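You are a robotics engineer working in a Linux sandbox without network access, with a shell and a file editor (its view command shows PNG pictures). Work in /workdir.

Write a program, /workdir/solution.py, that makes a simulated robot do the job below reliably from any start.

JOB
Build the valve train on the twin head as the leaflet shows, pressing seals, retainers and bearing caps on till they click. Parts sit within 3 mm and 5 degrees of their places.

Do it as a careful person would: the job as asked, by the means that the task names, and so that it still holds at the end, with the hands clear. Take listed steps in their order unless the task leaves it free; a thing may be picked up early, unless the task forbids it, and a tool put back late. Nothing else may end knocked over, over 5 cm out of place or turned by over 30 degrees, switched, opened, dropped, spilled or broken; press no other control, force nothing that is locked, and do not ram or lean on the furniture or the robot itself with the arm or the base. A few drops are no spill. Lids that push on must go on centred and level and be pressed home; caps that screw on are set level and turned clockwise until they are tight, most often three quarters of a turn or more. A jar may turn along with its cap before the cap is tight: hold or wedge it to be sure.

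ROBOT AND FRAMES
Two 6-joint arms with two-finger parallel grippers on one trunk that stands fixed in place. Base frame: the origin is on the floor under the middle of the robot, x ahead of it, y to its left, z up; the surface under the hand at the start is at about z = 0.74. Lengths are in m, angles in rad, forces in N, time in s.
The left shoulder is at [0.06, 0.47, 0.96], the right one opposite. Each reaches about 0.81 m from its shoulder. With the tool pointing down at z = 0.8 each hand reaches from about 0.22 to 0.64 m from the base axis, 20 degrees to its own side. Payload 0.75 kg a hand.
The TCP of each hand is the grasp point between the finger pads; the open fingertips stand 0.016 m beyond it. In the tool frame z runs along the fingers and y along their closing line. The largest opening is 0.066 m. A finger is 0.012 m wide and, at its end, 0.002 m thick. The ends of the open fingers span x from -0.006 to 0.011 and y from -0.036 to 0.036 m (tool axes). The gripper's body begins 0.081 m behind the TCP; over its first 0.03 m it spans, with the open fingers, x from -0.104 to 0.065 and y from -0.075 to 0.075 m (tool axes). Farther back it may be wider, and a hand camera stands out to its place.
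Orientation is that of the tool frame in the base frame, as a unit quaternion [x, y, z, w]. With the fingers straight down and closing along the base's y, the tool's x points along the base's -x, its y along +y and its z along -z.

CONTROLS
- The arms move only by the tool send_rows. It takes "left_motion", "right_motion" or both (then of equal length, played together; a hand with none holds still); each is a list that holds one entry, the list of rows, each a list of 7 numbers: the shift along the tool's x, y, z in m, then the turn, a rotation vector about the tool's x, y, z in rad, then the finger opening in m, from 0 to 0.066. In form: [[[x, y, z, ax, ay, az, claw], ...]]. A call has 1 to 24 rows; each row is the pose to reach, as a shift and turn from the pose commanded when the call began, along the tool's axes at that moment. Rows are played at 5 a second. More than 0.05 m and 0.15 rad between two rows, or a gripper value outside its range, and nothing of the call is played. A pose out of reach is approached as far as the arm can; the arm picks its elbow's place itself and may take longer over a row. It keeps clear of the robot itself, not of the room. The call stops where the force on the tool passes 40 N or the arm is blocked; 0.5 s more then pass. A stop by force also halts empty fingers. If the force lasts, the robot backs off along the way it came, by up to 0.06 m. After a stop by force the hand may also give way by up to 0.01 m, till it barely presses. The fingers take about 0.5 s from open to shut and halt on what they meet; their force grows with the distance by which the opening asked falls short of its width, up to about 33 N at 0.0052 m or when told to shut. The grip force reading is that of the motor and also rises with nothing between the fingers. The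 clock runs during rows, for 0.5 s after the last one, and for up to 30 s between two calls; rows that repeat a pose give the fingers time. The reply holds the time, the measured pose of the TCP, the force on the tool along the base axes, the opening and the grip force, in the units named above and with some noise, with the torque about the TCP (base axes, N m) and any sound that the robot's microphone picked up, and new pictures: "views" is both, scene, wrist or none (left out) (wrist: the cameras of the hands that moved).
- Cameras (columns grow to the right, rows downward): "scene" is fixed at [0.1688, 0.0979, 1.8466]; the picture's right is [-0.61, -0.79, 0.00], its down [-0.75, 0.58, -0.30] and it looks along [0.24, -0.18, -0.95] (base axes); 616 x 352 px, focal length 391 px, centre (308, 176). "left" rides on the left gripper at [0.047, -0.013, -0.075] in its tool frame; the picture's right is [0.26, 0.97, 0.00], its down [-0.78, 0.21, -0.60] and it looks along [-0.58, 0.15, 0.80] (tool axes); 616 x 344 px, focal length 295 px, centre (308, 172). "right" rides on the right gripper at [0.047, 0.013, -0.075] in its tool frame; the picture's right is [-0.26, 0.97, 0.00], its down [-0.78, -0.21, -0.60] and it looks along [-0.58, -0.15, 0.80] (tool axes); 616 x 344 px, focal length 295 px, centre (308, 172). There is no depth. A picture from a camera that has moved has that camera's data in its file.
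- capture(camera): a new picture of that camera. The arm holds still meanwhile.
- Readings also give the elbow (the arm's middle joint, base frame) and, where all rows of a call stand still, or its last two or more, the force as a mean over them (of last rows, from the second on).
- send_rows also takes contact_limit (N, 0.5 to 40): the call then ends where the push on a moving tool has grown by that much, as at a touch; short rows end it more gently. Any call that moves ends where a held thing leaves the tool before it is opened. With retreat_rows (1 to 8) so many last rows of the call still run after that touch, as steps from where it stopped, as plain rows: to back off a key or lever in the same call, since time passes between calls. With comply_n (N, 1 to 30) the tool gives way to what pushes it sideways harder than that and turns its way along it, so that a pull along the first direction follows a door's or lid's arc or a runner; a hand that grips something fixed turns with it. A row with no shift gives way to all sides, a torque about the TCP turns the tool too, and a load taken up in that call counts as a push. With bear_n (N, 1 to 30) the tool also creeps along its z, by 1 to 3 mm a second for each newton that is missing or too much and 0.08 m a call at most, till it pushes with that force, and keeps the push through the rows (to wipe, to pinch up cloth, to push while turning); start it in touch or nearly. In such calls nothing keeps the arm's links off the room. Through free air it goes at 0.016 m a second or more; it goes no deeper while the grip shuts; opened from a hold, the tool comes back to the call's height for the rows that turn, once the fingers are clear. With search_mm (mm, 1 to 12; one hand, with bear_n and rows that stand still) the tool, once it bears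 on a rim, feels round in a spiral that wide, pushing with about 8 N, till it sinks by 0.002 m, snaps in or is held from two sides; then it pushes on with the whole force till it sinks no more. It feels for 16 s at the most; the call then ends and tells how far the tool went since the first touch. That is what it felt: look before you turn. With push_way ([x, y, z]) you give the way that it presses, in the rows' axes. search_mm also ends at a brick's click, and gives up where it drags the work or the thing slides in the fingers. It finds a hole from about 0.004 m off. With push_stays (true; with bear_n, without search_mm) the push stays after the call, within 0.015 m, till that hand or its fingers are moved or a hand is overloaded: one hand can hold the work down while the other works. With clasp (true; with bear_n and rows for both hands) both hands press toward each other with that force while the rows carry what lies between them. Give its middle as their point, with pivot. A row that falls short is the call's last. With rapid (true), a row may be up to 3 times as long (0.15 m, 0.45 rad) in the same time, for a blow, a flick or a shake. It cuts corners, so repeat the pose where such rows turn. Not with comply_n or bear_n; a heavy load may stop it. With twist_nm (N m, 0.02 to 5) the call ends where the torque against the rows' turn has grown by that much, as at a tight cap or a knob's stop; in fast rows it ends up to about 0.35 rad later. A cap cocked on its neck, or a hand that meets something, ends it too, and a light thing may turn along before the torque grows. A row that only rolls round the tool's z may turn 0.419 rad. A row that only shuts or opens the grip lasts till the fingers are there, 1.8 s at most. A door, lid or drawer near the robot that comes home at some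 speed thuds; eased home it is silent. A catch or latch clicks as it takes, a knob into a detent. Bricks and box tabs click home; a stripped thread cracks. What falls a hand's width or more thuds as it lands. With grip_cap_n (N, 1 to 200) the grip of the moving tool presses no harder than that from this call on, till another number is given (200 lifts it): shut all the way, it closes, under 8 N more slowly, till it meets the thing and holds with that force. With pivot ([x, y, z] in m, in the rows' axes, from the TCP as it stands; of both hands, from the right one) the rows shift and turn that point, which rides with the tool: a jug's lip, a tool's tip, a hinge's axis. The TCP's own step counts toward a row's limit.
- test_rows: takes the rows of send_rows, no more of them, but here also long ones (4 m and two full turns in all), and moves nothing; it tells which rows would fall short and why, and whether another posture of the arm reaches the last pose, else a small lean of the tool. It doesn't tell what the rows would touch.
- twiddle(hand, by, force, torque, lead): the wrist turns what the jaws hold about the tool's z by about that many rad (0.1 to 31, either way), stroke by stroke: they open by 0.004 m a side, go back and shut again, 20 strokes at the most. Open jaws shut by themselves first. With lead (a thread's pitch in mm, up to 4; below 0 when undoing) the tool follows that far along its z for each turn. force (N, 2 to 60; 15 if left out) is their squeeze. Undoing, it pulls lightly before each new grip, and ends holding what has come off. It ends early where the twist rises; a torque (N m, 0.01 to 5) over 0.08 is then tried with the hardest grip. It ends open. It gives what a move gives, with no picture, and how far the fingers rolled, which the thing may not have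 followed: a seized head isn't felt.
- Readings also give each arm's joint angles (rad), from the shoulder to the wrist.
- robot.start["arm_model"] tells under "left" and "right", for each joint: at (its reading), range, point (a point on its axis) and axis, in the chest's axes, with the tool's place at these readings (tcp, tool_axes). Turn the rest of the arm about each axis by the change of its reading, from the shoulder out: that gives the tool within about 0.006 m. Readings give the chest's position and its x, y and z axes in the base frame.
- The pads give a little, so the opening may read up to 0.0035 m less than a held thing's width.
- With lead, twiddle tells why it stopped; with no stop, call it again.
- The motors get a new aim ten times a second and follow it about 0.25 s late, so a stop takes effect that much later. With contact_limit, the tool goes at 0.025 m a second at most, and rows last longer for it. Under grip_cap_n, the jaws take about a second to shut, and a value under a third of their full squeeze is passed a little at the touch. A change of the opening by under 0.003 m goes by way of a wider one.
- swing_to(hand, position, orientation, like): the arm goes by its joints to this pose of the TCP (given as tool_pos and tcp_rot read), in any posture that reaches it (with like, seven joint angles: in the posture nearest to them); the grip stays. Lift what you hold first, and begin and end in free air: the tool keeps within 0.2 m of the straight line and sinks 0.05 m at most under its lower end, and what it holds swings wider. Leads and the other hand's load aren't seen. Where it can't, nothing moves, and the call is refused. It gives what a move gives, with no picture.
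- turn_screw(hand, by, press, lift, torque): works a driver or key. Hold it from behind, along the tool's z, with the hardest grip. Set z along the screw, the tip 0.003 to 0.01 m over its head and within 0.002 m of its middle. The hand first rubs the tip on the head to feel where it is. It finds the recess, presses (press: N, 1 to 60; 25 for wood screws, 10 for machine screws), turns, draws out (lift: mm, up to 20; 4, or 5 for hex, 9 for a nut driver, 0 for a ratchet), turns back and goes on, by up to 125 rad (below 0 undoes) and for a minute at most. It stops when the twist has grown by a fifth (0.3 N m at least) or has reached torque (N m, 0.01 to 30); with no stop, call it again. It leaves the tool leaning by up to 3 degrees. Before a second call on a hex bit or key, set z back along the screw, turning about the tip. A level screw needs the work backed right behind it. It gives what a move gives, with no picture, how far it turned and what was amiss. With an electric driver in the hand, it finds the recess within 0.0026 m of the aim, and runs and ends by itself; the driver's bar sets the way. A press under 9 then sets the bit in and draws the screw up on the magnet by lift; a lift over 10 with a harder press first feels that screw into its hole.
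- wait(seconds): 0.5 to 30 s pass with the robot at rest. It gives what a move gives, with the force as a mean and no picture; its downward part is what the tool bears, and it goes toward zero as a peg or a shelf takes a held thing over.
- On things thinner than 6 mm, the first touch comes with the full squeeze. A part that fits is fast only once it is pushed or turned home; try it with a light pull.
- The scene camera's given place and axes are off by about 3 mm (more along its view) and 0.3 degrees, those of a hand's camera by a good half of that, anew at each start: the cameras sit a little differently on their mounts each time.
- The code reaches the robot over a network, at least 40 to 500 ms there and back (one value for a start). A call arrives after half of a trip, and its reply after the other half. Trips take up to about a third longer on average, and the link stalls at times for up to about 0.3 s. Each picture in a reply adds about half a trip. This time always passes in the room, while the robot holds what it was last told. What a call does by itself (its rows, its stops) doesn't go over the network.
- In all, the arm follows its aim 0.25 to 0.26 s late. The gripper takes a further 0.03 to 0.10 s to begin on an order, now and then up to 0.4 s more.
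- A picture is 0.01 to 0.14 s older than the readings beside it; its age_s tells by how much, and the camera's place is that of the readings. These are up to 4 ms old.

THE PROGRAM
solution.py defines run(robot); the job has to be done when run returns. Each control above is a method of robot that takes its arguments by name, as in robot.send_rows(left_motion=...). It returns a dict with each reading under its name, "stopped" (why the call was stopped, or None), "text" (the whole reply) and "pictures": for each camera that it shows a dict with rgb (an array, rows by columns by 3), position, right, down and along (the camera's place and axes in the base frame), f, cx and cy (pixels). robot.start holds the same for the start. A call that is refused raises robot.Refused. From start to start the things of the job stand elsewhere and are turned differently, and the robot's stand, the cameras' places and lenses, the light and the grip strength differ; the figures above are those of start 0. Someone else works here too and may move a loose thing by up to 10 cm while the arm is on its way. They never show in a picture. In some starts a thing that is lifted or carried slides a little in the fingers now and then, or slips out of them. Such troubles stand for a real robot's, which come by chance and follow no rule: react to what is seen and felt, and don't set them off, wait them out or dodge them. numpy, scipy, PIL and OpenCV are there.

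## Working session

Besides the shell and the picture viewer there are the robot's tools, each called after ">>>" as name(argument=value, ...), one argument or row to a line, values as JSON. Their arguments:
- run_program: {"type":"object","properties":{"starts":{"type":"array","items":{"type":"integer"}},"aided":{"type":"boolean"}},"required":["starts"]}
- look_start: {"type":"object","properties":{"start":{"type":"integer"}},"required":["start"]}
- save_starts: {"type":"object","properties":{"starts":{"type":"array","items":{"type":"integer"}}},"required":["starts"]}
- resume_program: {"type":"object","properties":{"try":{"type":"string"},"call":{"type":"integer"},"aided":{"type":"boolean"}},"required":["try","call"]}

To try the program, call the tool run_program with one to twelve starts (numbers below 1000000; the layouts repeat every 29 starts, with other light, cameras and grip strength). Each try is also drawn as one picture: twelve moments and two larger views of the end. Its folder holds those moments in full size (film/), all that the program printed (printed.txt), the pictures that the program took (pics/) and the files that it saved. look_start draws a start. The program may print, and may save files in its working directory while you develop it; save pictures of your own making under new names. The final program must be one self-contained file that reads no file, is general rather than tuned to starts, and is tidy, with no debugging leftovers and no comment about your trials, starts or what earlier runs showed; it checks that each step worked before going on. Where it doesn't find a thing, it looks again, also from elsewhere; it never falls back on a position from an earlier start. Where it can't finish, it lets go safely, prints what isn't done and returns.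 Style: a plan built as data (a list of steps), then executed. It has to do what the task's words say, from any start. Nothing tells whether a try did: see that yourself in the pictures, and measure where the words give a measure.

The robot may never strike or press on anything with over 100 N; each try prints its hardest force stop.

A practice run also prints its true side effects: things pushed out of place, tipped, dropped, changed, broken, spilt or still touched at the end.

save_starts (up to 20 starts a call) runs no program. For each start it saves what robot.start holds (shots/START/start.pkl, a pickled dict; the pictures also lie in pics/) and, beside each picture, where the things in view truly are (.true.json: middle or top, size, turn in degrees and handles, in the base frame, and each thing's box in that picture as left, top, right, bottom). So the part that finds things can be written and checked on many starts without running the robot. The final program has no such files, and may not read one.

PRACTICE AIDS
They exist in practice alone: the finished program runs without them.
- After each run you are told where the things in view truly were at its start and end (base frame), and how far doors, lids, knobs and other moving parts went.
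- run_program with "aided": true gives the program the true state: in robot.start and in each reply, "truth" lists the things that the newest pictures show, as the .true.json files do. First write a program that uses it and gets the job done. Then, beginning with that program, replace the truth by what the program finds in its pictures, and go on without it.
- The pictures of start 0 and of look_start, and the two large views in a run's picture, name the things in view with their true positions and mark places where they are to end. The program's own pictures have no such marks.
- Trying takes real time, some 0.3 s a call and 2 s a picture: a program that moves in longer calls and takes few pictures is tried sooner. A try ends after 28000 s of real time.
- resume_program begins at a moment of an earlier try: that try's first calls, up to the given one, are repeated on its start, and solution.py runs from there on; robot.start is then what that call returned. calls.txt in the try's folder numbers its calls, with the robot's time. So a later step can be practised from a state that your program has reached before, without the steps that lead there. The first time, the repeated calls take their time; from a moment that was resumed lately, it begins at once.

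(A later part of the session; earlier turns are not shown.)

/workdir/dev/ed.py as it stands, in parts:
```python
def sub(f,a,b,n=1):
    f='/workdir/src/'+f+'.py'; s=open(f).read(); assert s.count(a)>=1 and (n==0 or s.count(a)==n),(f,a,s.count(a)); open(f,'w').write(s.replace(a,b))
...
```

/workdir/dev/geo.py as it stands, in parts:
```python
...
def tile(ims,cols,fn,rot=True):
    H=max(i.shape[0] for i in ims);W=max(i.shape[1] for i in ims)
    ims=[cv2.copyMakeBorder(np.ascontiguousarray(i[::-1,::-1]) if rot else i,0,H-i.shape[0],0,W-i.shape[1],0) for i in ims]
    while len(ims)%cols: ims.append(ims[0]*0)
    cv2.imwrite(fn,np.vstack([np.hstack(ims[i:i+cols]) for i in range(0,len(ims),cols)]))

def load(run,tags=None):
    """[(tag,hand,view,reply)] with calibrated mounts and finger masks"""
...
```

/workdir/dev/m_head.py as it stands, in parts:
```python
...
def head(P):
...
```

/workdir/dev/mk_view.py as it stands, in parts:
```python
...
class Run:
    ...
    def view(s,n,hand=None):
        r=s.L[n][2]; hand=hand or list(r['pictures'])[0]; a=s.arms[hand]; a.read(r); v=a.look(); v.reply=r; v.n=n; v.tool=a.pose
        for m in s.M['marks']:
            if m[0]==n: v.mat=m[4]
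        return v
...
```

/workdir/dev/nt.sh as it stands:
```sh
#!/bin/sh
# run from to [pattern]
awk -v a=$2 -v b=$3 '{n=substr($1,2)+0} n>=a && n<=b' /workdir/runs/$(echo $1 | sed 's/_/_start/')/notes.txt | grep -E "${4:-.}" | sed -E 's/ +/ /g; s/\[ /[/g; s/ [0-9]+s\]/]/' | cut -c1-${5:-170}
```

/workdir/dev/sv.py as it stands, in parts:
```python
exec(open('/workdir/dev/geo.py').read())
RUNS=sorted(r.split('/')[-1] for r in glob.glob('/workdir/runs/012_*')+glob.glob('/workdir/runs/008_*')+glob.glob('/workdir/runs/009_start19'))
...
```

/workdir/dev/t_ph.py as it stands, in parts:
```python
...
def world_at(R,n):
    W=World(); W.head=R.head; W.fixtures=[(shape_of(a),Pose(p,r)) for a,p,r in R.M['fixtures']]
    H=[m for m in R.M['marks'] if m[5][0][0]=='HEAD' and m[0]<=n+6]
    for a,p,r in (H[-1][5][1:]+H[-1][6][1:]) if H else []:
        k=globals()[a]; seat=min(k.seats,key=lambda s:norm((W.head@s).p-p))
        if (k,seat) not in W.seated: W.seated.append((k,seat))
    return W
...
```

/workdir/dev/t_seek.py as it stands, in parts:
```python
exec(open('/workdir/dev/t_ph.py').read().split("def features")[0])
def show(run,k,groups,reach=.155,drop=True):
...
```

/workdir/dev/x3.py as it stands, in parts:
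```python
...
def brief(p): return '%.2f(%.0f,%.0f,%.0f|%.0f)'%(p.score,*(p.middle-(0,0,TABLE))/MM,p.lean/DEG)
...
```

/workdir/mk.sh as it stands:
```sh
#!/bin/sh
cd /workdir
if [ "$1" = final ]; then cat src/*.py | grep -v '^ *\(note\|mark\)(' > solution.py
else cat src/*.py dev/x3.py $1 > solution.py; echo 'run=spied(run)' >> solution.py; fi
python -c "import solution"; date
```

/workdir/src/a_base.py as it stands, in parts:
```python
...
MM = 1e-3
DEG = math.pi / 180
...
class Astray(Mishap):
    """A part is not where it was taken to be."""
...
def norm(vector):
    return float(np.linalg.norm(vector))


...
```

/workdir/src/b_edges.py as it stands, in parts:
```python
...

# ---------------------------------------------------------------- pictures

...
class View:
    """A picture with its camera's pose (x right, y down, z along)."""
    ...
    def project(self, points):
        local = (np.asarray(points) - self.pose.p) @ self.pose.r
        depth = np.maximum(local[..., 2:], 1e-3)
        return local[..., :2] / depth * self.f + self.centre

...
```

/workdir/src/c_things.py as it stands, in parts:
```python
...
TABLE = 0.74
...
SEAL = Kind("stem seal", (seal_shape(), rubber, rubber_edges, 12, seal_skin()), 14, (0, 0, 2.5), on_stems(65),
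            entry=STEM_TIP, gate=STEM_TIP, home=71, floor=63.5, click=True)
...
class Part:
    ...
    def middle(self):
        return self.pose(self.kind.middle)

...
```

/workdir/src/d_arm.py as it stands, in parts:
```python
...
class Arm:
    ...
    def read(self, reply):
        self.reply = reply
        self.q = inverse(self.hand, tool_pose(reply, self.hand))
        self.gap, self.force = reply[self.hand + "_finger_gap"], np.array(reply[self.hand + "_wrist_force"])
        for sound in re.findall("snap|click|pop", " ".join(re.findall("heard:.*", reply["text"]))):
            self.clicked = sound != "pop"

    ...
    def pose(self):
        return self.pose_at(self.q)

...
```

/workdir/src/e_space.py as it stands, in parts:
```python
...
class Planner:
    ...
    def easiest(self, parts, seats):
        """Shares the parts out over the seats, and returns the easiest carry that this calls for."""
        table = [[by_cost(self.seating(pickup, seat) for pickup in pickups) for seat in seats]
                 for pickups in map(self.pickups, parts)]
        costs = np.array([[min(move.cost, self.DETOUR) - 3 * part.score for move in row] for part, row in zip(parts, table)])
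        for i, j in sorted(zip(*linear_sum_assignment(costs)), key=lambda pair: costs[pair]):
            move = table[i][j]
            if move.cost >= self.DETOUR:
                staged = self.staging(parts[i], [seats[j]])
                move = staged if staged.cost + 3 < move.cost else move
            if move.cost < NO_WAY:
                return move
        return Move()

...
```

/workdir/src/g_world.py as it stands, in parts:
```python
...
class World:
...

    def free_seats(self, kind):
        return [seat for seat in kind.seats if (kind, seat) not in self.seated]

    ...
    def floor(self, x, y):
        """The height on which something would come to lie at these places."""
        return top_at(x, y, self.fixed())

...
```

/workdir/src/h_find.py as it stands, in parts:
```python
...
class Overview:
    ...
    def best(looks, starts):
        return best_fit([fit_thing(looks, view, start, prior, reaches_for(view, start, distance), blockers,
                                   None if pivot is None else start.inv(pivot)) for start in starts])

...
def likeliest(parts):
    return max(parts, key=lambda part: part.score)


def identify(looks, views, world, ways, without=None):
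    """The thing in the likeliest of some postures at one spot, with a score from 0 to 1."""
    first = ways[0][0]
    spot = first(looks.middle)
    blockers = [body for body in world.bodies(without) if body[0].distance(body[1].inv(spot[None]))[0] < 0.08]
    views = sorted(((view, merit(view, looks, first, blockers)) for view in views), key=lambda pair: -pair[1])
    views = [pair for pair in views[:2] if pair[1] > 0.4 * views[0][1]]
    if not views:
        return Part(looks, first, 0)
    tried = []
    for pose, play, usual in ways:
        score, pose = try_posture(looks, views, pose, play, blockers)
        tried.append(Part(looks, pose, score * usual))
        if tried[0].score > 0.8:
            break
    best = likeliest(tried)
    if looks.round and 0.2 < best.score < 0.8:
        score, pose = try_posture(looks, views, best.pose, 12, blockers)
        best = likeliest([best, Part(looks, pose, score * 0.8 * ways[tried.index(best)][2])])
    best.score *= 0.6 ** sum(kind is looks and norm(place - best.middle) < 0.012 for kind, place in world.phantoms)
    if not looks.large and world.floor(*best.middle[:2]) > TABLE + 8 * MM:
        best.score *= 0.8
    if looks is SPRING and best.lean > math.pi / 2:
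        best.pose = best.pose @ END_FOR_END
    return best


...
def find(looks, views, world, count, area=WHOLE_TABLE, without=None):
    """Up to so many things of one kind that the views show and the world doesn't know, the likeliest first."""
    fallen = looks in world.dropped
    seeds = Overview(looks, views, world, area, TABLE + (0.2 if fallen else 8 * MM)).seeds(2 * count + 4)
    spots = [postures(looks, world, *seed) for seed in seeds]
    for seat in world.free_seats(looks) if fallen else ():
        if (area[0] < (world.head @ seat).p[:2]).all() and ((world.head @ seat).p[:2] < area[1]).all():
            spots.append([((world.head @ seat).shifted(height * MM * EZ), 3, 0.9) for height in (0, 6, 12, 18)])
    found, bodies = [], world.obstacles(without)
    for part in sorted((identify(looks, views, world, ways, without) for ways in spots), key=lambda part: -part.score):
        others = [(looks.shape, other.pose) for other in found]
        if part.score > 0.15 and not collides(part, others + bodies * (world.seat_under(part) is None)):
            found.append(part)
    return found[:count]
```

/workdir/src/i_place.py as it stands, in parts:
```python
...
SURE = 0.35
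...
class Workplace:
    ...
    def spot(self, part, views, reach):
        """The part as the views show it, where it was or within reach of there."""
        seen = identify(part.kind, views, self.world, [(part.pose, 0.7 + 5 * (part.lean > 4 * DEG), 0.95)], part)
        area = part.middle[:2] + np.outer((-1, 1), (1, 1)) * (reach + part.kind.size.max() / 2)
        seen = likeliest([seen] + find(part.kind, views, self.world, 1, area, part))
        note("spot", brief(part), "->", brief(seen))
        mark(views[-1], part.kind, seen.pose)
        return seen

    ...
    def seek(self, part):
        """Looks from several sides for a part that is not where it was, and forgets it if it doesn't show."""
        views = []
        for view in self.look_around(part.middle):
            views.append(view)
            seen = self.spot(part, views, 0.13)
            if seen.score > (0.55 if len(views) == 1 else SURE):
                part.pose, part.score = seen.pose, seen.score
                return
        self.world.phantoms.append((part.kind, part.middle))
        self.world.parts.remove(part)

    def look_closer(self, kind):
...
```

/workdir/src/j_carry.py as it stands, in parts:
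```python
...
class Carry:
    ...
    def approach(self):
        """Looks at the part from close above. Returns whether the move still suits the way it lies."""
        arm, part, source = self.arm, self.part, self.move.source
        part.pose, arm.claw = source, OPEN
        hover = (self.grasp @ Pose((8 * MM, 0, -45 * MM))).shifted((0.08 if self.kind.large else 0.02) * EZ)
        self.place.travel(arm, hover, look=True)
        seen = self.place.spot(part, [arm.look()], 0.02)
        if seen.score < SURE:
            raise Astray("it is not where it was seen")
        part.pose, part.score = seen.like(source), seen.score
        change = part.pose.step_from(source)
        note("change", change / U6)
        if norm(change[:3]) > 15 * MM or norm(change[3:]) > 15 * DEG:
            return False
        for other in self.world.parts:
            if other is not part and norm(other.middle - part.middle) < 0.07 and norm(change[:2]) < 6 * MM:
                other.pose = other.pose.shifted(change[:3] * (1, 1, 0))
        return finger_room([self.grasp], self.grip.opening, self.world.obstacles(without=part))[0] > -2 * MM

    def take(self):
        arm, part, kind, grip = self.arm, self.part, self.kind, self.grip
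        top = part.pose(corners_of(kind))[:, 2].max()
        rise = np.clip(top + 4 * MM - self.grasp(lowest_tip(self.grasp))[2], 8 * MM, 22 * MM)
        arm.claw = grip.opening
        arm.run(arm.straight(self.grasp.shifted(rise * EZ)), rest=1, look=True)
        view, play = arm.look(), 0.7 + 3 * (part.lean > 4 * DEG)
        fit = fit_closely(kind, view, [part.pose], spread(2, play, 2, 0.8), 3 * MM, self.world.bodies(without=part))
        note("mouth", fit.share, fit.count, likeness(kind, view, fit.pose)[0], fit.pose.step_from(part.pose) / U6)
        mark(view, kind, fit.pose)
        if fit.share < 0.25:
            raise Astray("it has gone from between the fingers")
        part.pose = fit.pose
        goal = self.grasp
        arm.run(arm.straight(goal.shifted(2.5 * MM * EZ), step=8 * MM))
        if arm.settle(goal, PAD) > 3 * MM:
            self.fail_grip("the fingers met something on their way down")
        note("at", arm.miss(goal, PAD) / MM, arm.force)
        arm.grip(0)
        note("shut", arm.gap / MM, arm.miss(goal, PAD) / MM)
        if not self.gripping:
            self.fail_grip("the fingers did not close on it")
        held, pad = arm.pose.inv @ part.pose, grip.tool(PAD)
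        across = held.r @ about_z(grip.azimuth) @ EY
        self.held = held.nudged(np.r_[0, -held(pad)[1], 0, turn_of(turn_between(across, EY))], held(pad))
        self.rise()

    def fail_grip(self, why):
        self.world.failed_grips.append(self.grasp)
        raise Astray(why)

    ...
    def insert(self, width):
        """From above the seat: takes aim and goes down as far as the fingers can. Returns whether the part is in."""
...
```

```bash
cd /workdir && for d in runs/01[0-6]_*; do [ -f $d/notes.txt ] && echo "$(basename $d) parts=$(grep -c '== ' $d/notes.txt) left=$(grep -c 'left the tool' $d/notes.txt) $(grep 'left the tool' $d/notes.txt | cut -c1-14 | tr '\n' ' ') $(tail -2 $d/printed.txt | cut -c1-70| tr '\n' '|')"; done
```

```text
010_start0 parts=0 left=0  
011_start0 parts=0 left=0  
012_start1 parts=0 left=0  
012_start13 parts=0 left=0  
012_start17 parts=0 left=0  
012_start18 parts=0 left=0  
012_start20 parts=0 left=0  
012_start21 parts=0 left=0  
012_start22 parts=0 left=0  
012_start28 parts=0 left=0  
012_start3 parts=0 left=0  
012_start4 parts=0 left=0  
012_start6 parts=0 left=0  
012_start9 parts=0 left=0  
013_start0 parts=27 left=0  bearing cap: it does not go into its seat|Done: press the two bearing caps on till they click|
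013_start17 parts=32 left=0  Not done: lay the camshaft in, its sprocket at the label's end|Not done: press the two bearing caps on till they click|
013_start2 parts=27 left=0  Done: lay the camshaft in, its sprocket at the label's end|Done: press the two bearing caps on till they click|
013_start9 parts=22 left=0  Giving up: 1 of 2 seats for a bearing cap are still empty|Not done: press the two bearing caps on till they click|
014_start0 parts=0 left=0  
015_start0 parts=0 left=0  
015_start2 parts=0 left=0  
015_start9 parts=0 left=0  
016_start13 parts=28 left=0  Done: lay the camshaft in, its sprocket at the label's end|Done: press the two bearing caps on till they click|
016_start17 parts=12 left=0  Not done: lay the camshaft in, its sprocket at the label's end|Not done: press the two bearing caps on till they click|
016_start21 parts=14 left=0  Not done: lay the camshaft in, its sprocket at the label's end|Not done: press the two bearing caps on till they click|
016_start9 parts=48 left=1 [546 886s]   !  Giving up: 1 of 2 seats for a bearing cap are still empty|Not done: press the two bearing caps on till they click|
```

```bash
cd /workdir && for d in runs/01[3-6]_*; do [ -f $d/printed.txt ] && echo "$(basename $d): $(grep -c -i 'slip' $d/printed.txt) $(grep -v '^Done\|^Not done' $d/printed.txt | cut -c1-60 | sort | uniq -c | sort -rn | head -5 | sed -E 's/ +/ /g' | tr '\n' '|')"; done; ls runs/016_start9; head -c 600 runs/016_start9/calls.txt
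```

```text
013_start0: 0  3 bearing cap: it does not go into its seat| 1 valve spring: the fingers met something on their way down| 1 valve spring: it is not where it was seen|
013_start17: 0  1 stem seal: the fingers met something on their way down| 1 stem seal: it is not where it was seen| 1 spring retainer: the fingers met something on their way down| 1 Giving up: 2 of 4 seats for a stem seal are still empty|
013_start2: 0  2 tappet: the fingers met something on their way down| 2 tappet: the arm was stopped on its way| 1 stem seal: the fingers met something on their way down| 1 stem seal: it has not clicked| 1 spring retainer: it has gone from between the fingers|
013_start9: 0  1 tappet: it does not go into its seat| 1 bearing cap: it is not where it was seen| 1 Giving up: 1 of 2 seats for a bearing cap are still empty|
014_start0: 0 
015_start0: 0 
015_start2: 0 
015_start9: 0 
016_start13: 0  1 camshaft: it is not home in its seat|
016_start17: 0  2 valve spring: it is not where it was seen| 2 valve spring: a move was refused (row 1 steps farther than a| 1 Giving up: 1 of 4 seats for a valve spring are still empty|
016_start21: 0  8 stem seal: it is not where it was seen| 1 stem seal: it has gone from between the fingers| 1 Giving up: 1 of 4 seats for a stem seal are still empty|
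016_start9: 1  6 bearing cap: the fingers did not close on it| 4 bearing cap: it is not where it was seen| 1 bearing cap: it has slipped out of the fingers| 1 Giving up: 1 of 2 seats for a bearing cap are still empty|
calls.txt
film
film.png
log.pks
marks.pkl
notes.txt
pics
printed.txt
solution.py
1 0.9 s swing_to
2 1.7 s swing_to
3 4.1 s send_rows
4 6.4 s send_rows
5 11.3 s send_rows
6 13.4 s send_rows
7 16.5 s send_rows
8 18.4 s send_rows
9 20.5 s send_rows
10 22.6 s send_rows
11 24.3 s send_rows
12 26.2 s send_rows
13 27.7 s send_rows
14 32.6 s send_rows
15 67.2 s send_rows
16 68.8 s send_rows
17 70.0 s send_rows
18 71.2 s send_rows
19 72.4 s send_rows
20 74.0 s send_rows
21 76.7 s send_rows
22 78.0 s send_rows
23 79.3 s send_rows
24 80.5 s send_rows
25 81.7 s send_rows
26 82.9 s send_rows
27 84.3 s send_rows
28 85.5 s send_rows
29 86.7 s send_rows
30 87.9 s send_rows
31 89.1 s send_
```

```bash
cd /workdir && export OMP_NUM_THREADS=1 && cat > /tmp/e1.py <<'E'
import sys; sys.path.insert(0,'/workdir/dev')
from ed import *
sub('i_place','''[(part.pose, 0.7 + 5 * (part.lean > 4 * DEG), 0.95)], part)''','''[(part.pose, 0.7 + 5 * (part.lean > 4 * DEG), 1)], part)''')
sub('i_place','''            if seen.score > (0.55 if len(views) == 1 else SURE):
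                part.pose, part.score = seen.pose, seen.score
                return
        self.world.phantoms.append((part.kind, part.middle))
        self.world.parts.remove(part)
''','''            if seen.score > (0.6, 0.5, SURE)[len(views) - 1]:
                part.pose, part.score = seen.pose, seen.score
                return
        self.world.phantoms.append((part.kind, part.middle))
        self.world.parts.remove(part)
''')
sub('j_carry','''            raise Astray("it is not where it was seen")''','''            self.fail_grip("it is not where it was seen")''')
sub('j_carry','''            raise Astray("it has gone from between the fingers")''','''            self.fail_grip("it has gone from between the fingers")''')
sub('j_carry','''        if not self.gripping:
            self.fail_grip("the fingers did not close on it")''','''        if not self.gripping:
            self.world.phantoms.append((kind, part.middle))
            self.fail_grip("the fingers did not close on it")''')
E
cat dev/ed.py; python /tmp/e1.py; dev/nt.sh 016_21 110 130 '==|spot|ASTRAY' 200 | head -20
```

```text
def sub(f,a,b,n=1):
    f='/workdir/src/'+f+'.py'; s=open(f).read(); assert s.count(a)>=1 and (n==0 or s.count(a)==n),(f,a,s.count(a)); open(f,'w').write(s.replace(a,b))
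def cut(f,a,z,b):
    """replace from a up to (not including) z"""
    f='/workdir/src/'+f+'.py'; s=open(f).read(); assert s.count(a)==1,(f,a,s.count(a)); i=s.index(a); j=s.index(z,i+1) if z else len(s); open(f,'w').write(s[:i]+b+s[j:])
[115] == stem seal left cost 5.57 tilt -44.23 0.22(377,98,7|91) to [25. 7.5 74. ]
[116] spot 0.22(377,98,7|91) -> 0.44(380,107,9|90)
[116] == stem seal left cost 20.82 tilt 94.3 0.44(380,107,9|90) to [49.8 40.5 74.7]
[117] spot 0.44(380,107,9|90) -> 0.24(378,100,7|92)
[117] ASTRAY it is not where it was seen
[118] spot 0.44(380,107,9|90) -> 0.46(378,109,7|92)
[119] spot 0.44(380,107,9|90) -> 0.41(378,109,7|92)
[119] == stem seal left cost 22.06 tilt 95.99 0.41(378,109,7|92) to [49.8 40.5 74.7]
[120] spot 0.41(378,109,7|92) -> 0.25(378,100,7|90)
[120] ASTRAY it is not where it was seen
[121] spot 0.41(378,109,7|92) -> 0.40(379,109,8|92)
[122] spot 0.41(378,109,7|92) -> 0.40(380,109,7|86)
[122] == stem seal left cost 21.59 tilt 90.08 0.40(380,109,7|86) to [40.8 42. 74.7]
[123] spot 0.40(380,109,7|86) -> 0.23(378,100,7|90)
[123] ASTRAY it is not where it was seen
[124] spot 0.40(380,109,7|86) -> 0.34(375,109,7|91)
[125] spot 0.40(380,109,7|86) -> 0.34(375,109,7|91)
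[127] spot 0.40(380,109,7|86) -> 0.36(378,109,6|96)
[127] == stem seal left cost 22.21 tilt 99.73 0.36(378,109,6|96) to [49.8 40.5 74.7]
[128] spot 0.36(378,109,6|96) -> 0.28(378,99,7|90)
```

```bash
cd /workdir && export OMP_NUM_THREADS=1 && cat > /tmp/e2.py <<'E'
import sys; sys.path.insert(0,'/workdir/dev')
from ed import *
sub('h_find','''    best.score *= 0.6 ** sum(kind is looks and norm(place - best.middle) < 0.012 for kind, place in world.phantoms)
    if not looks.large and world.floor(*best.middle[:2]) > TABLE + 8 * MM:
        best.score *= 0.8
''','')
sub('h_find','''    for part in sorted((identify(looks, views, world, ways, without) for ways in spots), key=lambda part: -part.score):''',
'''    for part in sorted((identify(looks, views, world, ways, without) for ways in spots), key=world.belief, reverse=True):''')
sub('g_world','''    def free_seats(self, kind):''','''    def belief(self, part):
        """A part's score, lowered where the eye has been deceived before and among the many edges of the head."""
        deceived = sum(kind is part.kind and norm(place - part.middle) < 0.012 for kind, place in self.phantoms)
        on_head = not part.kind.large and self.floor(*part.middle[:2]) > TABLE + 8 * MM
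        return part.score * 0.6 ** deceived * (0.8 if on_head else 1)

    def free_seats(self, kind):''')
sub('i_place','''        seen = likeliest([seen] + find(part.kind, views, self.world, 1, area, part))''','''        seen = max([seen] + find(part.kind, views, self.world, 1, area, part), key=self.world.belief)''')
sub('i_place','''            if seen.score > (0.6, 0.5, SURE)[len(views) - 1]:''','''            if self.world.belief(seen) > (0.6, 0.5, SURE)[len(views) - 1]:''')
sub('e_space','''- 3 * part.score for move in row]''','''- 3 * self.world.belief(part) for move in row]''')
E
python /tmp/e2.py; cat > dev/t_seek.py <<'E'
exec(open('/workdir/dev/t_ph.py').read().split("def features")[0])
def show(run,k,groups,c,reach=.03,drop=False):
    R=Run(run)
    for ns in groups:
        V=[R.view(n) for n in ns]; W=world_at(R,ns[0]); W.dropped={k} if drop else set()
        print(ns,[brief(p)+' h%.0f'%(math.atan2(p.pose.r[1,2],p.pose.r[0,2])/DEG) for p in find(k,V,W,2,np.array(c)+np.outer((-1,1),(1,1))*reach)])
show('016_start21',SEAL,[(116,),(117,),(118,),(119,),(120,),(123,),(124,),(128,)],(.379,.105))
E
python dev/t_seek.py
```

```text
(116,) ['0.52(382,100,6|86) h-97', '0.48(379,114,13|89) h-94']
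(117,) ['0.58(378,108,5|85) h-96']
(118,) ['0.54(378,109,7|91) h-97']
(119,) ['0.37(379,110,7|87) h-94']
(120,) ['0.60(378,108,5|85) h-97']
(123,) ['0.59(378,108,5|85) h-96']
(124,) ['0.42(375,109,7|91) h-96']
(128,) ['0.54(378,107,5|85) h-100']
```

```bash
cd /workdir && export OMP_NUM_THREADS=1 && ./mk.sh && cat dev/t6.py && time python dev/t6.py 2>&1 | tail -30 | cut -c1-220
```

```text
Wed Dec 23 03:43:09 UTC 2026
exec(open('/workdir/dev/sv.py').read())
import time
from multiprocessing import Pool
def one(run):
    out=[]; V,h,T,A=survey_of(run); W=World(); W.head=labelled(h,V); W.keep_out+=find_leaflet(V,W); out.append(f'{run[4:]} yaw {W.head.yaw/DEG:.0f}')
    for k,name,n in ((BOARD,'board',1),(HOUSING,'housing',1),(CAMSHAFT,'camshaft',1),(REST,'rest',1),(SPRING,'valve spring',4),(SEAL,'seal',4),(RETAINER,'retainer',4),(CAP,'cap',2),(TAPPET,'tappet',4)):
        t0=time.time(); F=find(k,V,W,n+1); tt=[t for t in T if t['name'].endswith(name)]; s=f'  {name[-7:]:7s} {time.time()-t0:3.0f}s'
        for i,p in enumerate(F):
            t=min(tt,key=lambda t:norm(p.middle-t['centre']),default=None); d=norm(p.middle-t['centre'])/MM if t else 999
            s+=' |' if i==n else ''
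            if d<25:
                tt.remove(t); s+=f' {p.score:.2f}:{d:.0f}'
                if k.round and (abs(p.lean/DEG-t['tilt'])>5 or t['tilt']>5): s+=f"({p.lean/DEG:.0f}/{t['tilt']})"
                if not k.round and abs(wrap(len(k.spins)*(p.pose.yaw-t['yaw']*DEG)))>.1: s+='(YAW)'
            else: s+=f' {p.score:.2f}?'+(f'[{p.middle[0]*100:.0f},{p.middle[1]*100:.0f},{p.middle[2]*100:.0f},{p.lean/DEG:.0f}]' if i<n else '')
        s+=''.join(f" MISS{t['centre']}{t['tilt']}" for t in tt)
        if 'MISS' in s or 'YAW' in s or k is SPRING or any(p.score<.5 for p in F[:n]) and isinstance(k,Kind) or any(p.score>.4 for p in F[n:]): out.append(s)
        if isinstance(k,Kind): W.parts+=F[:n]
        else: W.fixtures+=[(k.shape,level(*p.pose.p[:2],TABLE,p.pose.yaw)) for p in F[:n]]
    pickle.dump([(p.kind.name,p.pose.p,p.pose.r,p.score) for p in W.parts]+[('board' if s is BOARD.shape else 'rest',p.p,p.r,1) for s,p in W.fixtures]+[('leaflet',p.p,p.r,1) for s,p in W.keep_out[1:]],open(f'v/found_{run}.pkl','wb'))
    return '\n'.join(out)
if __name__=='__main__':
    with Pool(2) as P:
        for o in P.imap(one,[r for r in RUNS if len(sys.argv)<2 or r.split('start')[1] in sys.argv[1:]]): print(o)
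   spring   2s 0.85:11 0.76:12 0.69:10 0.68:10
start21 yaw -90
  rest      3s 0.89?[39,-37,76,0] | 0.69?
   spring   3s 0.77:5 0.76:3 0.76:2 0.74:3
  seal      2s 0.90:3 0.76:4 0.32:6(92/90) 0.29:5(89/90)
  etainer   2s 0.80:3 0.73:5 0.49:4 0.46:4(32/28)
start22 yaw -90
  amshaft   6s 0.30:6 | 0.15?
  rest      3s 0.96?[39,-40,76,0] | 0.79?
   spring   3s 0.75:3 0.62:2 0.61:1 0.60:1
  tappet    2s 0.88:1 0.63:2 0.56:2(14/17) 0.25?[30,32,76,13] | 0.19? MISS[0.242, 0.131, 0.756]20
start28 yaw -89
  rest      4s 0.81?[44,-41,76,0] | 0.78?
   spring   4s 0.73:5 0.72:2 0.63:6 0.51:6(88/90)
  etainer   2s 0.82:4 0.71:6 0.52:6(30/25) 0.38:4(180/0)
start3 yaw -90
  rest      4s 0.90?[44,-37,75,0] | 0.76?
   spring   3s 0.73:6 0.70:9 0.67:9 0.56:6
start4 yaw -89
  amshaft   7s 0.37:17 | 0.16?
  rest      3s 0.95?[41,-39,75,0] | 0.77?
   spring   3s 0.77:15 0.75:15 0.66:9 0.64:14
start6 yaw -91
  amshaft   8s 0.32:7 | 0.19?
  rest      4s 0.92?[39,-30,76,0] | 0.76?
   spring   3s 0.75:5 0.74:6 0.60:2(86/90) 0.54:1
start9 yaw -91
  rest      4s 0.82?[48,-40,76,0] | 0.66?
   spring   3s 0.76:5 0.70:3 0.64:2 0.64:4(88/90)
  cap       3s 0.49?[73,-33,75,1] 0.33?[59,-19,75,1] | 0.27?
real	4m22.446s
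user	8m3.442s
sys	0m9.612s
```

>>> run_program(
  starts=[11,28,23,16,21,17],
  aided=true,
)

```text
start 11: the program ran to its end; ended at 526 s after 180 calls; force stops 0; side effects: vt seal1 on the floor; vt seal2 on the floor; picture: runs/017_start11/film.png
truly, at the start (base frame, m): blue valve spring middle [0.535, 0.164, 0.764], turned 33.0 degrees; bucket tappet middle [0.474, 0.381, 0.756], turned -136.0 degrees; blue valve spring middle [0.399, 0.427, 0.758], turned 22.0 degrees; bucket tappet middle [0.392, 0.187, 0.758], turned -8.0 degrees; blue valve spring middle [0.626, 0.241, 0.758], turned -148.0 degrees; bucket tappet middle [0.592, 0.05, 0.752], turned -68.0 degrees; blue valve spring middle [0.375, -0.041, 0.758], turned 119.0 degrees; bucket tappet middle [0.643, 0.324, 0.752], turned -105.0 degrees; cam housing middle [0.339, -0.311, 0.764], turned -70.0 degrees; camshaft middle [0.566, -0.428, 0.756], turned 73.0 degrees; stem seal middle [0.534, 0.357, 0.752], turned 61.0 degrees; spring retainer middle [0.622, 0.12, 0.745], turned -160.0 degrees; stem seal middle [0.333, 0.389, 0.747], turned -7.0 degrees; spring retainer middle [0.333, 0.076, 0.745], turned -168.0 degrees; stem seal middle [0.577, 0.092, 0.746], turned 17.0 degrees; spring retainer middle [0.344, 0.293, 0.751], turned 44.0 degrees
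truly, at the end (base frame, m): blue valve spring middle [0.535, 0.164, 0.764], turned 33.0 degrees; bucket tappet middle [0.474, 0.381, 0.756], turned -136.0 degrees; blue valve spring middle [0.399, 0.427, 0.758], turned 22.0 degrees; bucket tappet middle [0.392, 0.187, 0.758], turned -8.0 degrees; blue valve spring middle [0.626, 0.241, 0.758], turned -148.0 degrees; bucket tappet middle [0.592, 0.05, 0.752], turned -68.0 degrees; blue valve spring middle [0.375, -0.041, 0.758], turned 119.0 degrees; bucket tappet middle [0.643, 0.324, 0.752], turned -105.0 degrees; cam housing middle [0.339, -0.311, 0.764], turned -70.0 degrees; camshaft middle [0.566, -0.428, 0.756], turned 73.0 degrees; spring retainer middle [0.622, 0.12, 0.745], turned -160.0 degrees; spring retainer middle [0.333, 0.076, 0.745], turned -168.0 degrees; spring retainer middle [0.344, 0.293, 0.751], turned 44.0 degrees; spring retainer middle [0.496, 0.209, 0.751], turned -26.0 degrees; bearing cap middle [0.565, -0.282, 0.749], turned 83.0 degrees; bearing cap middle [0.356, -0.151, 0.749], turned 28.0 degrees
stem seal: it is not where it was seen
stem seal: it is not where it was seen
Giving up: 2 of 4 seats for a stem seal are still empty
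Not done: press the four stem seals on, green side up, till they click
Not done: set the four valve springs over the stems
Not done: press the four spring retainers on till they click
Not done: set the cam housing on its dowels
Not done: put the four tappets in, closed side up
Not done: lay the camshaft in, its sprocket at the label's end
Not done: press the two bearing caps on till they click

start 28: the program ran to its end; ended at 1067 s after 580 calls; force stops 0; side effects: none; picture: runs/017_start28/film.png
truly, at the start (base frame, m): blue valve spring middle [0.452, 0.401, 0.752], turned 3.0 degrees; bucket tappet middle [0.609, 0.047, 0.752], turned 6.0 degrees; blue valve spring middle [0.526, 0.155, 0.764], turned -24.0 degrees; bucket tappet middle [0.575, -0.025, 0.752], turned 88.0 degrees; blue valve spring middle [0.532, 0.371, 0.764], turned 0.0 degrees; bucket tappet middle [0.638, 0.411, 0.752], turned -25.0 degrees; blue valve spring middle [0.322, -0.064, 0.758], turned -40.0 degrees; bucket tappet middle [0.638, -0.074, 0.752], turned 59.0 degrees; cam housing middle [0.322, -0.299, 0.764], turned -97.0 degrees; camshaft middle [0.438, -0.386, 0.77], turned -86.0 degrees; stem seal middle [0.645, 0.284, 0.746], turned -168.0 degrees; stem seal middle [0.319, 0.196, 0.752], turned 155.0 degrees; spring retainer middle [0.278, 0.071, 0.745], turned 147.0 degrees; stem seal middle [0.391, -0.095, 0.746], turned 178.0 degrees; spring retainer middle [0.564, 0.269, 0.751], turned 130.0 degrees; stem seal middle [0.287, 0.259, 0.746], turned -102.0 degrees
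truly, at the end (base frame, m): bucket tappet middle [0.475, -0.071, 0.838], turned 7.0 degrees; bucket tappet middle [0.476, -0.113, 0.838], turned 157.0 degrees; bucket tappet middle [0.475, 0.013, 0.838], turned -100.0 degrees; bucket tappet middle [0.475, -0.029, 0.838], turned 75.0 degrees; cam housing middle [0.475, -0.05, 0.846], turned -90.0 degrees; camshaft middle [0.475, -0.054, 0.863], turned -90.0 degrees; bearing cap middle [0.475, 0.048, 0.872], turned -90.0 degrees; bearing cap middle [0.475, -0.148, 0.872], turned -90.0 degrees; camshaft rest middle [0.436, -0.381, 0.755], turned -86.0 degrees; kitting board middle [0.445, 0.25, 0.743], turned -90.0 degrees
tappet: the fingers did not close on it
Done: press the four stem seals on, green side up, till they click
Done: set the four valve springs over the stems
Done: press the four spring retainers on till they click
Done: set the cam housing on its dowels
Done: put the four tappets in, closed side up
Done: lay the camshaft in, its sprocket at the label's end
Done: press the two bearing caps on till they click

start 23: the program ran to its end; ended at 1061 s after 607 calls; force stops 0; side effects: none; picture: runs/017_start23/film.png
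truly, at the start (base frame, m): blue valve spring middle [0.53, 0.103, 0.758], turned 35.0 degrees; bucket tappet middle [0.404, 0.224, 0.758], turned 34.0 degrees; blue valve spring middle [0.554, 0.203, 0.764], turned 148.0 degrees; bucket tappet middle [0.645, -0.086, 0.752], turned 78.0 degrees; blue valve spring middle [0.321, 0.4, 0.752], turned -2.0 degrees; bucket tappet middle [0.589, 0.054, 0.752], turned 124.0 degrees; blue valve spring middle [0.468, 0.114, 0.752], turned 178.0 degrees; bucket tappet middle [0.318, 0.021, 0.752], turned 88.0 degrees; cam housing middle [0.345, -0.396, 0.764], turned -80.0 degrees; camshaft middle [0.526, -0.338, 0.756], turned 103.0 degrees; stem seal middle [0.359, 0.191, 0.752], turned 131.0 degrees; spring retainer middle [0.338, 0.094, 0.745], turned -123.0 degrees; stem seal middle [0.486, 0.25, 0.752], turned -28.0 degrees; spring retainer middle [0.363, 0.387, 0.75], turned 170.0 degrees; stem seal middle [0.283, -0.092, 0.746], turned 82.0 degrees; spring retainer middle [0.709, 0.299, 0.745], turned -18.0 degrees
truly, at the end (base frame, m): bucket tappet middle [0.475, -0.029, 0.838], turned 95.0 degrees; bucket tappet middle [0.475, -0.113, 0.838], turned -177.0 degrees; bucket tappet middle [0.475, -0.071, 0.838], turned 72.0 degrees; cam housing middle [0.475, -0.05, 0.846], turned 90.0 degrees; camshaft middle [0.475, -0.054, 0.863], turned -90.0 degrees; bearing cap middle [0.475, 0.048, 0.872], turned 90.0 degrees; bearing cap middle [0.475, -0.148, 0.872], turned -89.0 degrees; camshaft rest middle [0.445, -0.35, 0.755], turned -90.0 degrees; kitting board middle [0.448, 0.261, 0.743], turned -87.0 degrees
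Done: press the four stem seals on, green side up, till they click
valve spring: it has gone from between the fingers
Done: set the four valve springs over the stems
Done: press the four spring retainers on till they click
Done: set the cam housing on its dowels
Done: put the four tappets in, closed side up
camshaft: the fingers did not close on it
Done: lay the camshaft in, its sprocket at the label's end
Done: press the two bearing caps on till they click

start 16: the program ran to its end; ended at 873 s after 547 calls; force stops 0; side effects: none; picture: runs/017_start16/film.png
truly, at the start (base frame, m): blue valve spring middle [0.32, 0.385, 0.764], turned -177.0 degrees; bucket tappet middle [0.469, 0.585, 0.752], turned 97.0 degrees; blue valve spring middle [0.422, 0.35, 0.764], turned 69.0 degrees; bucket tappet middle [0.208, 0.381, 0.752], turned -160.0 degrees; blue valve spring middle [0.311, 0.23, 0.758], turned -85.0 degrees; bucket tappet middle [0.645, 0.286, 0.752], turned 57.0 degrees; blue valve spring middle [0.517, 0.333, 0.764], turned 130.0 degrees; bucket tappet middle [0.497, 0.401, 0.758], turned 18.0 degrees; cam housing middle [0.272, -0.326, 0.764], turned 91.0 degrees; camshaft middle [0.388, -0.204, 0.77], turned -87.0 degrees; stem seal middle [0.261, 0.506, 0.752], turned 151.0 degrees; spring retainer middle [0.541, 0.258, 0.745], turned 166.0 degrees; stem seal middle [0.554, 0.194, 0.746], turned -159.0 degrees; spring retainer middle [0.26, 0.17, 0.745], turned 29.0 degrees; stem seal middle [0.37, 0.604, 0.746], turned -92.0 degrees; spring retainer middle [0.668, 0.418, 0.745], turned -54.0 degrees
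truly, at the end (base frame, m): bucket tappet middle [0.425, 0.121, 0.838], turned 39.0 degrees; bucket tappet middle [0.425, 0.037, 0.838], turned 124.0 degrees; bucket tappet middle [0.425, 0.079, 0.838], turned 28.0 degrees; cam housing middle [0.425, 0.1, 0.846], turned -90.0 degrees; camshaft middle [0.425, 0.095, 0.863], turned -90.0 degrees; bearing cap middle [0.425, 0.198, 0.872], turned -90.0 degrees; bearing cap middle [0.425, 0.002, 0.872], turned 91.0 degrees; kitting board middle [0.395, 0.4, 0.743], turned -90.0 degrees; camshaft rest middle [0.384, -0.201, 0.755], turned -87.0 degrees
Done: press the four stem seals on, green side up, till they click
Done: set the four valve springs over the stems
Done: press the four spring retainers on till they click
Done: set the cam housing on its dowels
tappet: the fingers met something on their way down
tappet: it is not where it was seen
Done: put the four tappets in, closed side up
Done: lay the camshaft in, its sprocket at the label's end
Done: press the two bearing caps on till they click

start 21: the program ran to its end; ended at 1024 s after 613 calls; force stops 0; side effects: none; picture: runs/017_start21/film.png
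truly, at the start (base frame, m): blue valve spring middle [0.509, 0.064, 0.758], turned 88.0 degrees; bucket tappet middle [0.285, 0.33, 0.758], turned -53.0 degrees; blue valve spring middle [0.529, 0.228, 0.758], turned 76.0 degrees; bucket tappet middle [0.456, 0.201, 0.758], turned -11.0 degrees; blue valve spring middle [0.559, 0.093, 0.758], turned -11.0 degrees; bucket tappet middle [0.511, 0.282, 0.752], turned -120.0 degrees; blue valve spring middle [0.213, -0.002, 0.758], turned -167.0 degrees; bucket tappet middle [0.522, -0.14, 0.752], turned -21.0 degrees; cam housing middle [0.25, -0.291, 0.764], turned -94.0 degrees; camshaft middle [0.39, -0.375, 0.77], turned -103.0 degrees; spring retainer middle [0.208, 0.2, 0.749], turned 92.0 degrees; stem seal middle [0.357, 0.203, 0.752], turned 7.0 degrees; spring retainer middle [0.275, 0.033, 0.745], turned 11.0 degrees; stem seal middle [0.39, 0.383, 0.747], turned -6.0 degrees; spring retainer middle [0.367, 0.44, 0.745], turned -33.0 degrees; stem seal middle [0.382, 0.107, 0.747], turned -7.0 degrees
truly, at the end (base frame, m): bucket tappet middle [0.375, -0.071, 0.838], turned 7.0 degrees; bucket tappet middle [0.375, -0.029, 0.838], turned -56.0 degrees; bucket tappet middle [0.375, -0.113, 0.839], turned 10.0 degrees; cam housing middle [0.375, -0.05, 0.846], turned 90.0 degrees; camshaft middle [0.375, -0.056, 0.863], turned -90.0 degrees; bearing cap middle [0.375, 0.048, 0.872], turned 91.0 degrees; bearing cap middle [0.375, -0.148, 0.872], turned -90.0 degrees; camshaft rest middle [0.389, -0.37, 0.755], turned -103.0 degrees; kitting board middle [0.347, 0.243, 0.743], turned -86.0 degrees
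Done: press the four stem seals on, green side up, till they click
Done: set the four valve springs over the stems
Done: press the four spring retainers on till they click
Done: set the cam housing on its dowels
tappet: it has gone from between the fingers
Done: put the four tappets in, closed side up
Done: lay the camshaft in, its sprocket at the label's end
Done: press the two bearing caps on till they click

start 17: the program ran to its end; ended at 857 s after 547 calls; force stops 1, the hardest at 40 N; side effects: none; picture: runs/017_start17/film.png
truly, at the start (base frame, m): blue valve spring middle [0.589, 0.113, 0.758], turned 53.0 degrees; bucket tappet middle [0.308, 0.499, 0.752], turned -10.0 degrees; blue valve spring middle [0.525, 0.127, 0.758], turned -153.0 degrees; blue valve spring middle [0.227, 0.364, 0.758], turned 77.0 degrees; bucket tappet middle [0.264, 0.039, 0.752], turned 120.0 degrees; cam housing middle [0.305, -0.281, 0.764], turned -91.0 degrees; camshaft middle [0.601, -0.403, 0.756], turned 111.0 degrees; stem seal middle [0.699, 0.269, 0.746], turned 128.0 degrees; spring retainer middle [0.523, 0.062, 0.745], turned 144.0 degrees; stem seal middle [0.527, 0.148, 0.746], turned -15.0 degrees; spring retainer middle [0.297, -0.019, 0.745], turned -8.0 degrees; stem seal middle [0.664, 0.225, 0.746], turned 134.0 degrees; spring retainer middle [0.512, 0.226, 0.751], turned -80.0 degrees; bearing cap middle [0.573, -0.117, 0.749], turned 48.0 degrees; bearing cap middle [0.286, -0.079, 0.749], turned 105.0 degrees; kitting board middle [0.395, 0.3, 0.743], turned -90.0 degrees
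truly, at the end (base frame, m): bucket tappet middle [0.425, 0.022, 0.838], turned -176.0 degrees; bucket tappet middle [0.425, -0.02, 0.838], turned -179.0 degrees; bucket tappet middle [0.425, -0.063, 0.838], turned 120.0 degrees; cam housing middle [0.425, 0.0, 0.846], turned 90.0 degrees; camshaft middle [0.425, -0.004, 0.863], turned -90.0 degrees; bearing cap middle [0.425, -0.098, 0.872], turned 91.0 degrees; bearing cap middle [0.425, 0.098, 0.872], turned 90.0 degrees; camshaft rest middle [0.395, -0.3, 0.755], turned -90.0 degrees; kitting board middle [0.395, 0.3, 0.743], turned -90.0 degrees
Done: press the four stem seals on, green side up, till they click
Done: set the four valve springs over the stems
Done: press the four spring retainers on till they click
Done: set the cam housing on its dowels
Done: put the four tappets in, closed side up
camshaft: the arm was stopped on its way
Done: lay the camshaft in, its sprocket at the label's end
Done: press the two bearing caps on till they click
```

```bash
cd /workdir && dev/nt.sh 017_11 0 140 '==|spot|ASTRAY|MISHAP|!|stock seal|stock stem|mouth|shut|set|hold|at ' 190 | head -70
```

```text
[14] stock stem seal 0.94(529,360,12|0) 0.79(323,-33,6|0) 0.48(576,94,6|180) 0.44(324,388,7|92)
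[14] == stem seal right cost 0.51 tilt 4.0 0.79(323,-33,6|0) to [21. 0. 65.]
[15] spot 0.79(323,-33,6|0) -> 0.83(323,-34,6|0)
[16] mouth 0.74 92.19 0.78 [-0.4 -0.1 0.3 0.3 -0.8 0. ]
[18] at [-0.2 0.9 0.6] [0.7 1.8 3.1]
[19] shut 13.2 [-0. 1. 1.3]
[21] hold 0.72 73.69 [-0.1 0.1 0.3 0.1 -2.1 -0. ]
[22] hold 0.64 62.43 [0. 0. 0.1 -0.1 0.4 0. ]
[34] ! None heard: snap
[37] == stem seal left cost 2.76 tilt 13.0 0.94(529,360,12|0) to [-63. 0. 65.]
[39] spot 0.94(529,360,12|0) -> 0.90(529,360,12|0)
[40] mouth 0.73 97.79 0.79 [-0.6 0.1 1.3 0.2 0.2 0. ]
[42] at [-0.7 0.4 -0.4] [-6. 1.5 2. ]
[43] shut 13.2 [-2.2 -0.2 -0.6]
[45] hold 0.75 81.63 [-1.3 0.1 1.8 -0.6 -0.1 0.1]
[46] hold 0.72 79.17 [-0. 0. 0.1 0. 0. -0. ]
[59] ! None heard: snap
[60] ! None heard: pop
[65] ! None heard: snap
[69] == stem seal left cost 25.75 tilt 140.0 0.48(576,94,6|180) to [59.5 42.7 74.7]
[71] spot 0.48(576,94,6|180) -> 0.96(575,96,9|180)
[72] mouth 0.86 103.74 0.76 [-0.1 -0.4 -0.2 0.2 0.3 0. ]
[77] at [1.1 0.7 -0.2] [-7.3 3.5 2.2]
[78] shut 13.5 [0.3 -0.4 -0.3]
[81] hold 0.63 55.44 [-1.7 0.3 2.3 -0.2 -1.9 -0.1]
[83] set [-0.7 0.7 1.6] [-11.5 -0.7 6.8]
[86] == stem seal left cost 3.87 tilt -43.0 0.96(595,420,7|90) to [25. 9. 74.]
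[88] spot 0.96(595,420,7|90) -> 0.79(597,427,10|90)
[89] mouth 0.69 100.4 0.79 [-0.1 -2.5 0.9 -0.6 -0. -0.9]
[91] at [0.9 0. 0.5] [-10.4 3.3 5.9]
[92] shut 13.2 [-0.8 0.5 0.6]
[95] hold 0.74 74.51 [0.7 -0.1 -0.4 0.3 -1.6 0.2]
[97] set [0.7 0.4 1.4] [-5.8 13.2 9.9]
[99] ! None heard: thud
[100] == stem seal right cost 0.93 tilt 13.0 0.79(250,90,6|0) to [-21. 0. 65.]
[102] spot 0.79(250,90,6|0) -> 0.01(246,84,6|0)
[102] ASTRAY it is not where it was seen
[104] spot 0.79(250,90,6|0) -> 0.01(240,93,6|0)
[105] spot 0.79(250,90,6|0) -> 0.01(240,93,6|0)
[107] spot 0.79(250,90,6|0) -> 0.01(248,91,6|0)
[107] == stem seal left cost 8.1 tilt 56.56 0.44(324,388,7|92) to [25. -17.9 74.1]
[109] spot 0.44(324,388,7|92) -> 0.51(326,389,6|96)
[110] mouth 0.51 51.64 0.68 [-0.4 -0.7 0.1 -2.7 0.2 -0.5]
[115] at [-0.9 -1.5 -0.3] [-4.5 6. 10.6]
[116] shut 13.2 [-2.7 -0.4 -0.4]
[119] hold 0.77 71.96 [1.6 0.2 -2.1 0. -11.3 -0. ]
[121] set [-0.2 1.9 -0.3] [-5.7 13.1 5. ]
[123] ! None heard: thud
[124] == stem seal right cost 0.88 tilt 4.0 0.51(250,-180,6|0) to [63. 0. 65.]
[126] spot 0.51(250,-180,6|0) -> 0.00(251,-179,6|0)
[126] ASTRAY it is not where it was seen
[127] spot 0.51(250,-180,6|0) -> 0.00(249,-180,6|0)
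[128] spot 0.51(250,-180,6|0) -> 0.00(249,-180,6|0)
[130] spot 0.51(250,-180,6|0) -> 0.00(249,-180,6|0)
```

```bash
cd /workdir && export OMP_NUM_THREADS=1 && python dev/mk_view.py 2 1 0 017_11:95,102,119,126 && python - <<'E'
import cv2,numpy as np
a=cv2.imread('/workdir/v/a.png'); s=cv2.imread('/workdir/shots/11/pics/000_scene.png') if __import__('os').path.exists('/workdir/shots/11/pics/000_scene.png') else None
print(a.shape, None if s is None else s.shape)
E
ls shots/11 shots/11/pics
```

```text
(688, 1232, 3) (352, 616, 3)
shots/11:
pics
start.pkl

shots/11/pics:
000_left.json
000_left.png
000_left.true.json
000_right.json
000_right.png
000_right.true.json
000_scene.json
000_scene.png
000_scene.true.json
```

View /workdir/v/a.png

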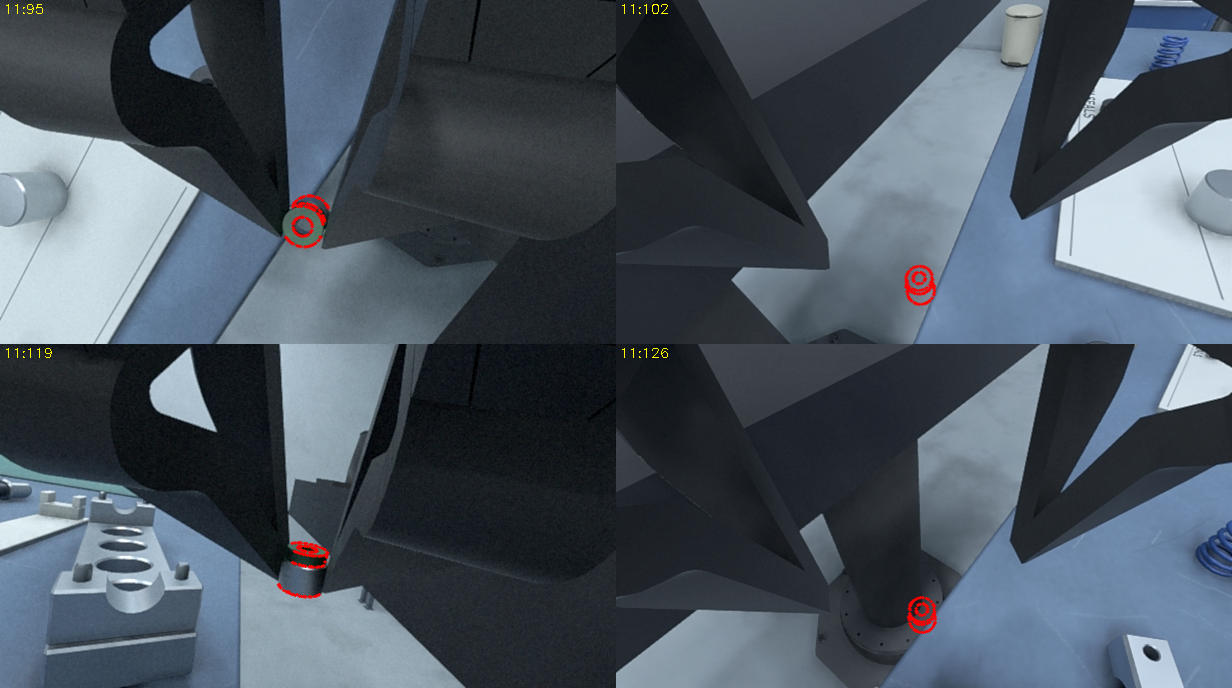

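```bash
cd /workdir && export OMP_NUM_THREADS=1 && cat > /tmp/top.py <<'E'
exec(open('/workdir/dev/geo.py').read())
ims=[]
for s in (11,16,21,28,0,3,9,13,17,18,20,22):
    S=pickle.load(open(f'/workdir/shots/{s}/start.pkl','rb')); v=View(S['pictures']['scene'])
    x,y=np.meshgrid(np.arange(1.0,0.05,-.004),np.arange(.8,-.8,-.004),indexing='ij')
    p=v.project(np.dstack([x,y,np.full(x.shape,TABLE)])).astype(np.float32)
    im=cv2.remap(S['pictures']['scene']['rgb'][...,::-1].copy(),p[...,0],p[...,1],cv2.INTER_LINEAR)
    for xx in (.2,.3): r=int((1.0-xx)/.004); im[r,::4]=(0,0,255)
    cv2.putText(im,str(s),(3,13),0,.45,(0,255,255),1); ims.append(im)
tile(ims,3,'/workdir/v/a.png',rot=False)
E
python /tmp/top.py; sed -n 1,140p src/b_edges.py | grep -n "def \|MAT" ; grep -n "MAT_COLOUR" src/*.py
```

```text
8:    def __init__(self, spacing=2.0):
13:    def _add(self, points, tangents):
17:    def _along(self, a, b):
21:    def line(self, a, b):
26:    def rectangle(self, x0, x1, y0, y1, z):
31:    def ring(self, centre, radius, axes=(EX, EY), arc=(0, 360)):
37:    def box(self, x0, x1, y0, y1, z0, z1, edges=""):
49:    def rod(self, a, b, radius, edges="s"):
61:    def bore(self, x, radius, z0, z1):
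66:    def outline(self, eye):
76:    def front(self, points, eye, grow=0.0):
104:    def distance(self, points):
117:    def bounds(self):
125:def outside(excess):
129:def hidden(points, eye, bodies, grow=0.0):
140:MAT_COLOUR = np.array([100.0, 130.0, 165.0])
src/b_edges.py:140:MAT_COLOUR = np.array([100.0, 130.0, 165.0])
src/b_edges.py:219:        self.mat = MAT_COLOUR
src/b_edges.py:249:        tone = self.rgb[low[1]:high[1], low[0]:high[0]] * (MAT_COLOUR / self.mat).astype(np.float32)
src/d_arm.py:74:        self.mat = MAT_COLOUR
```

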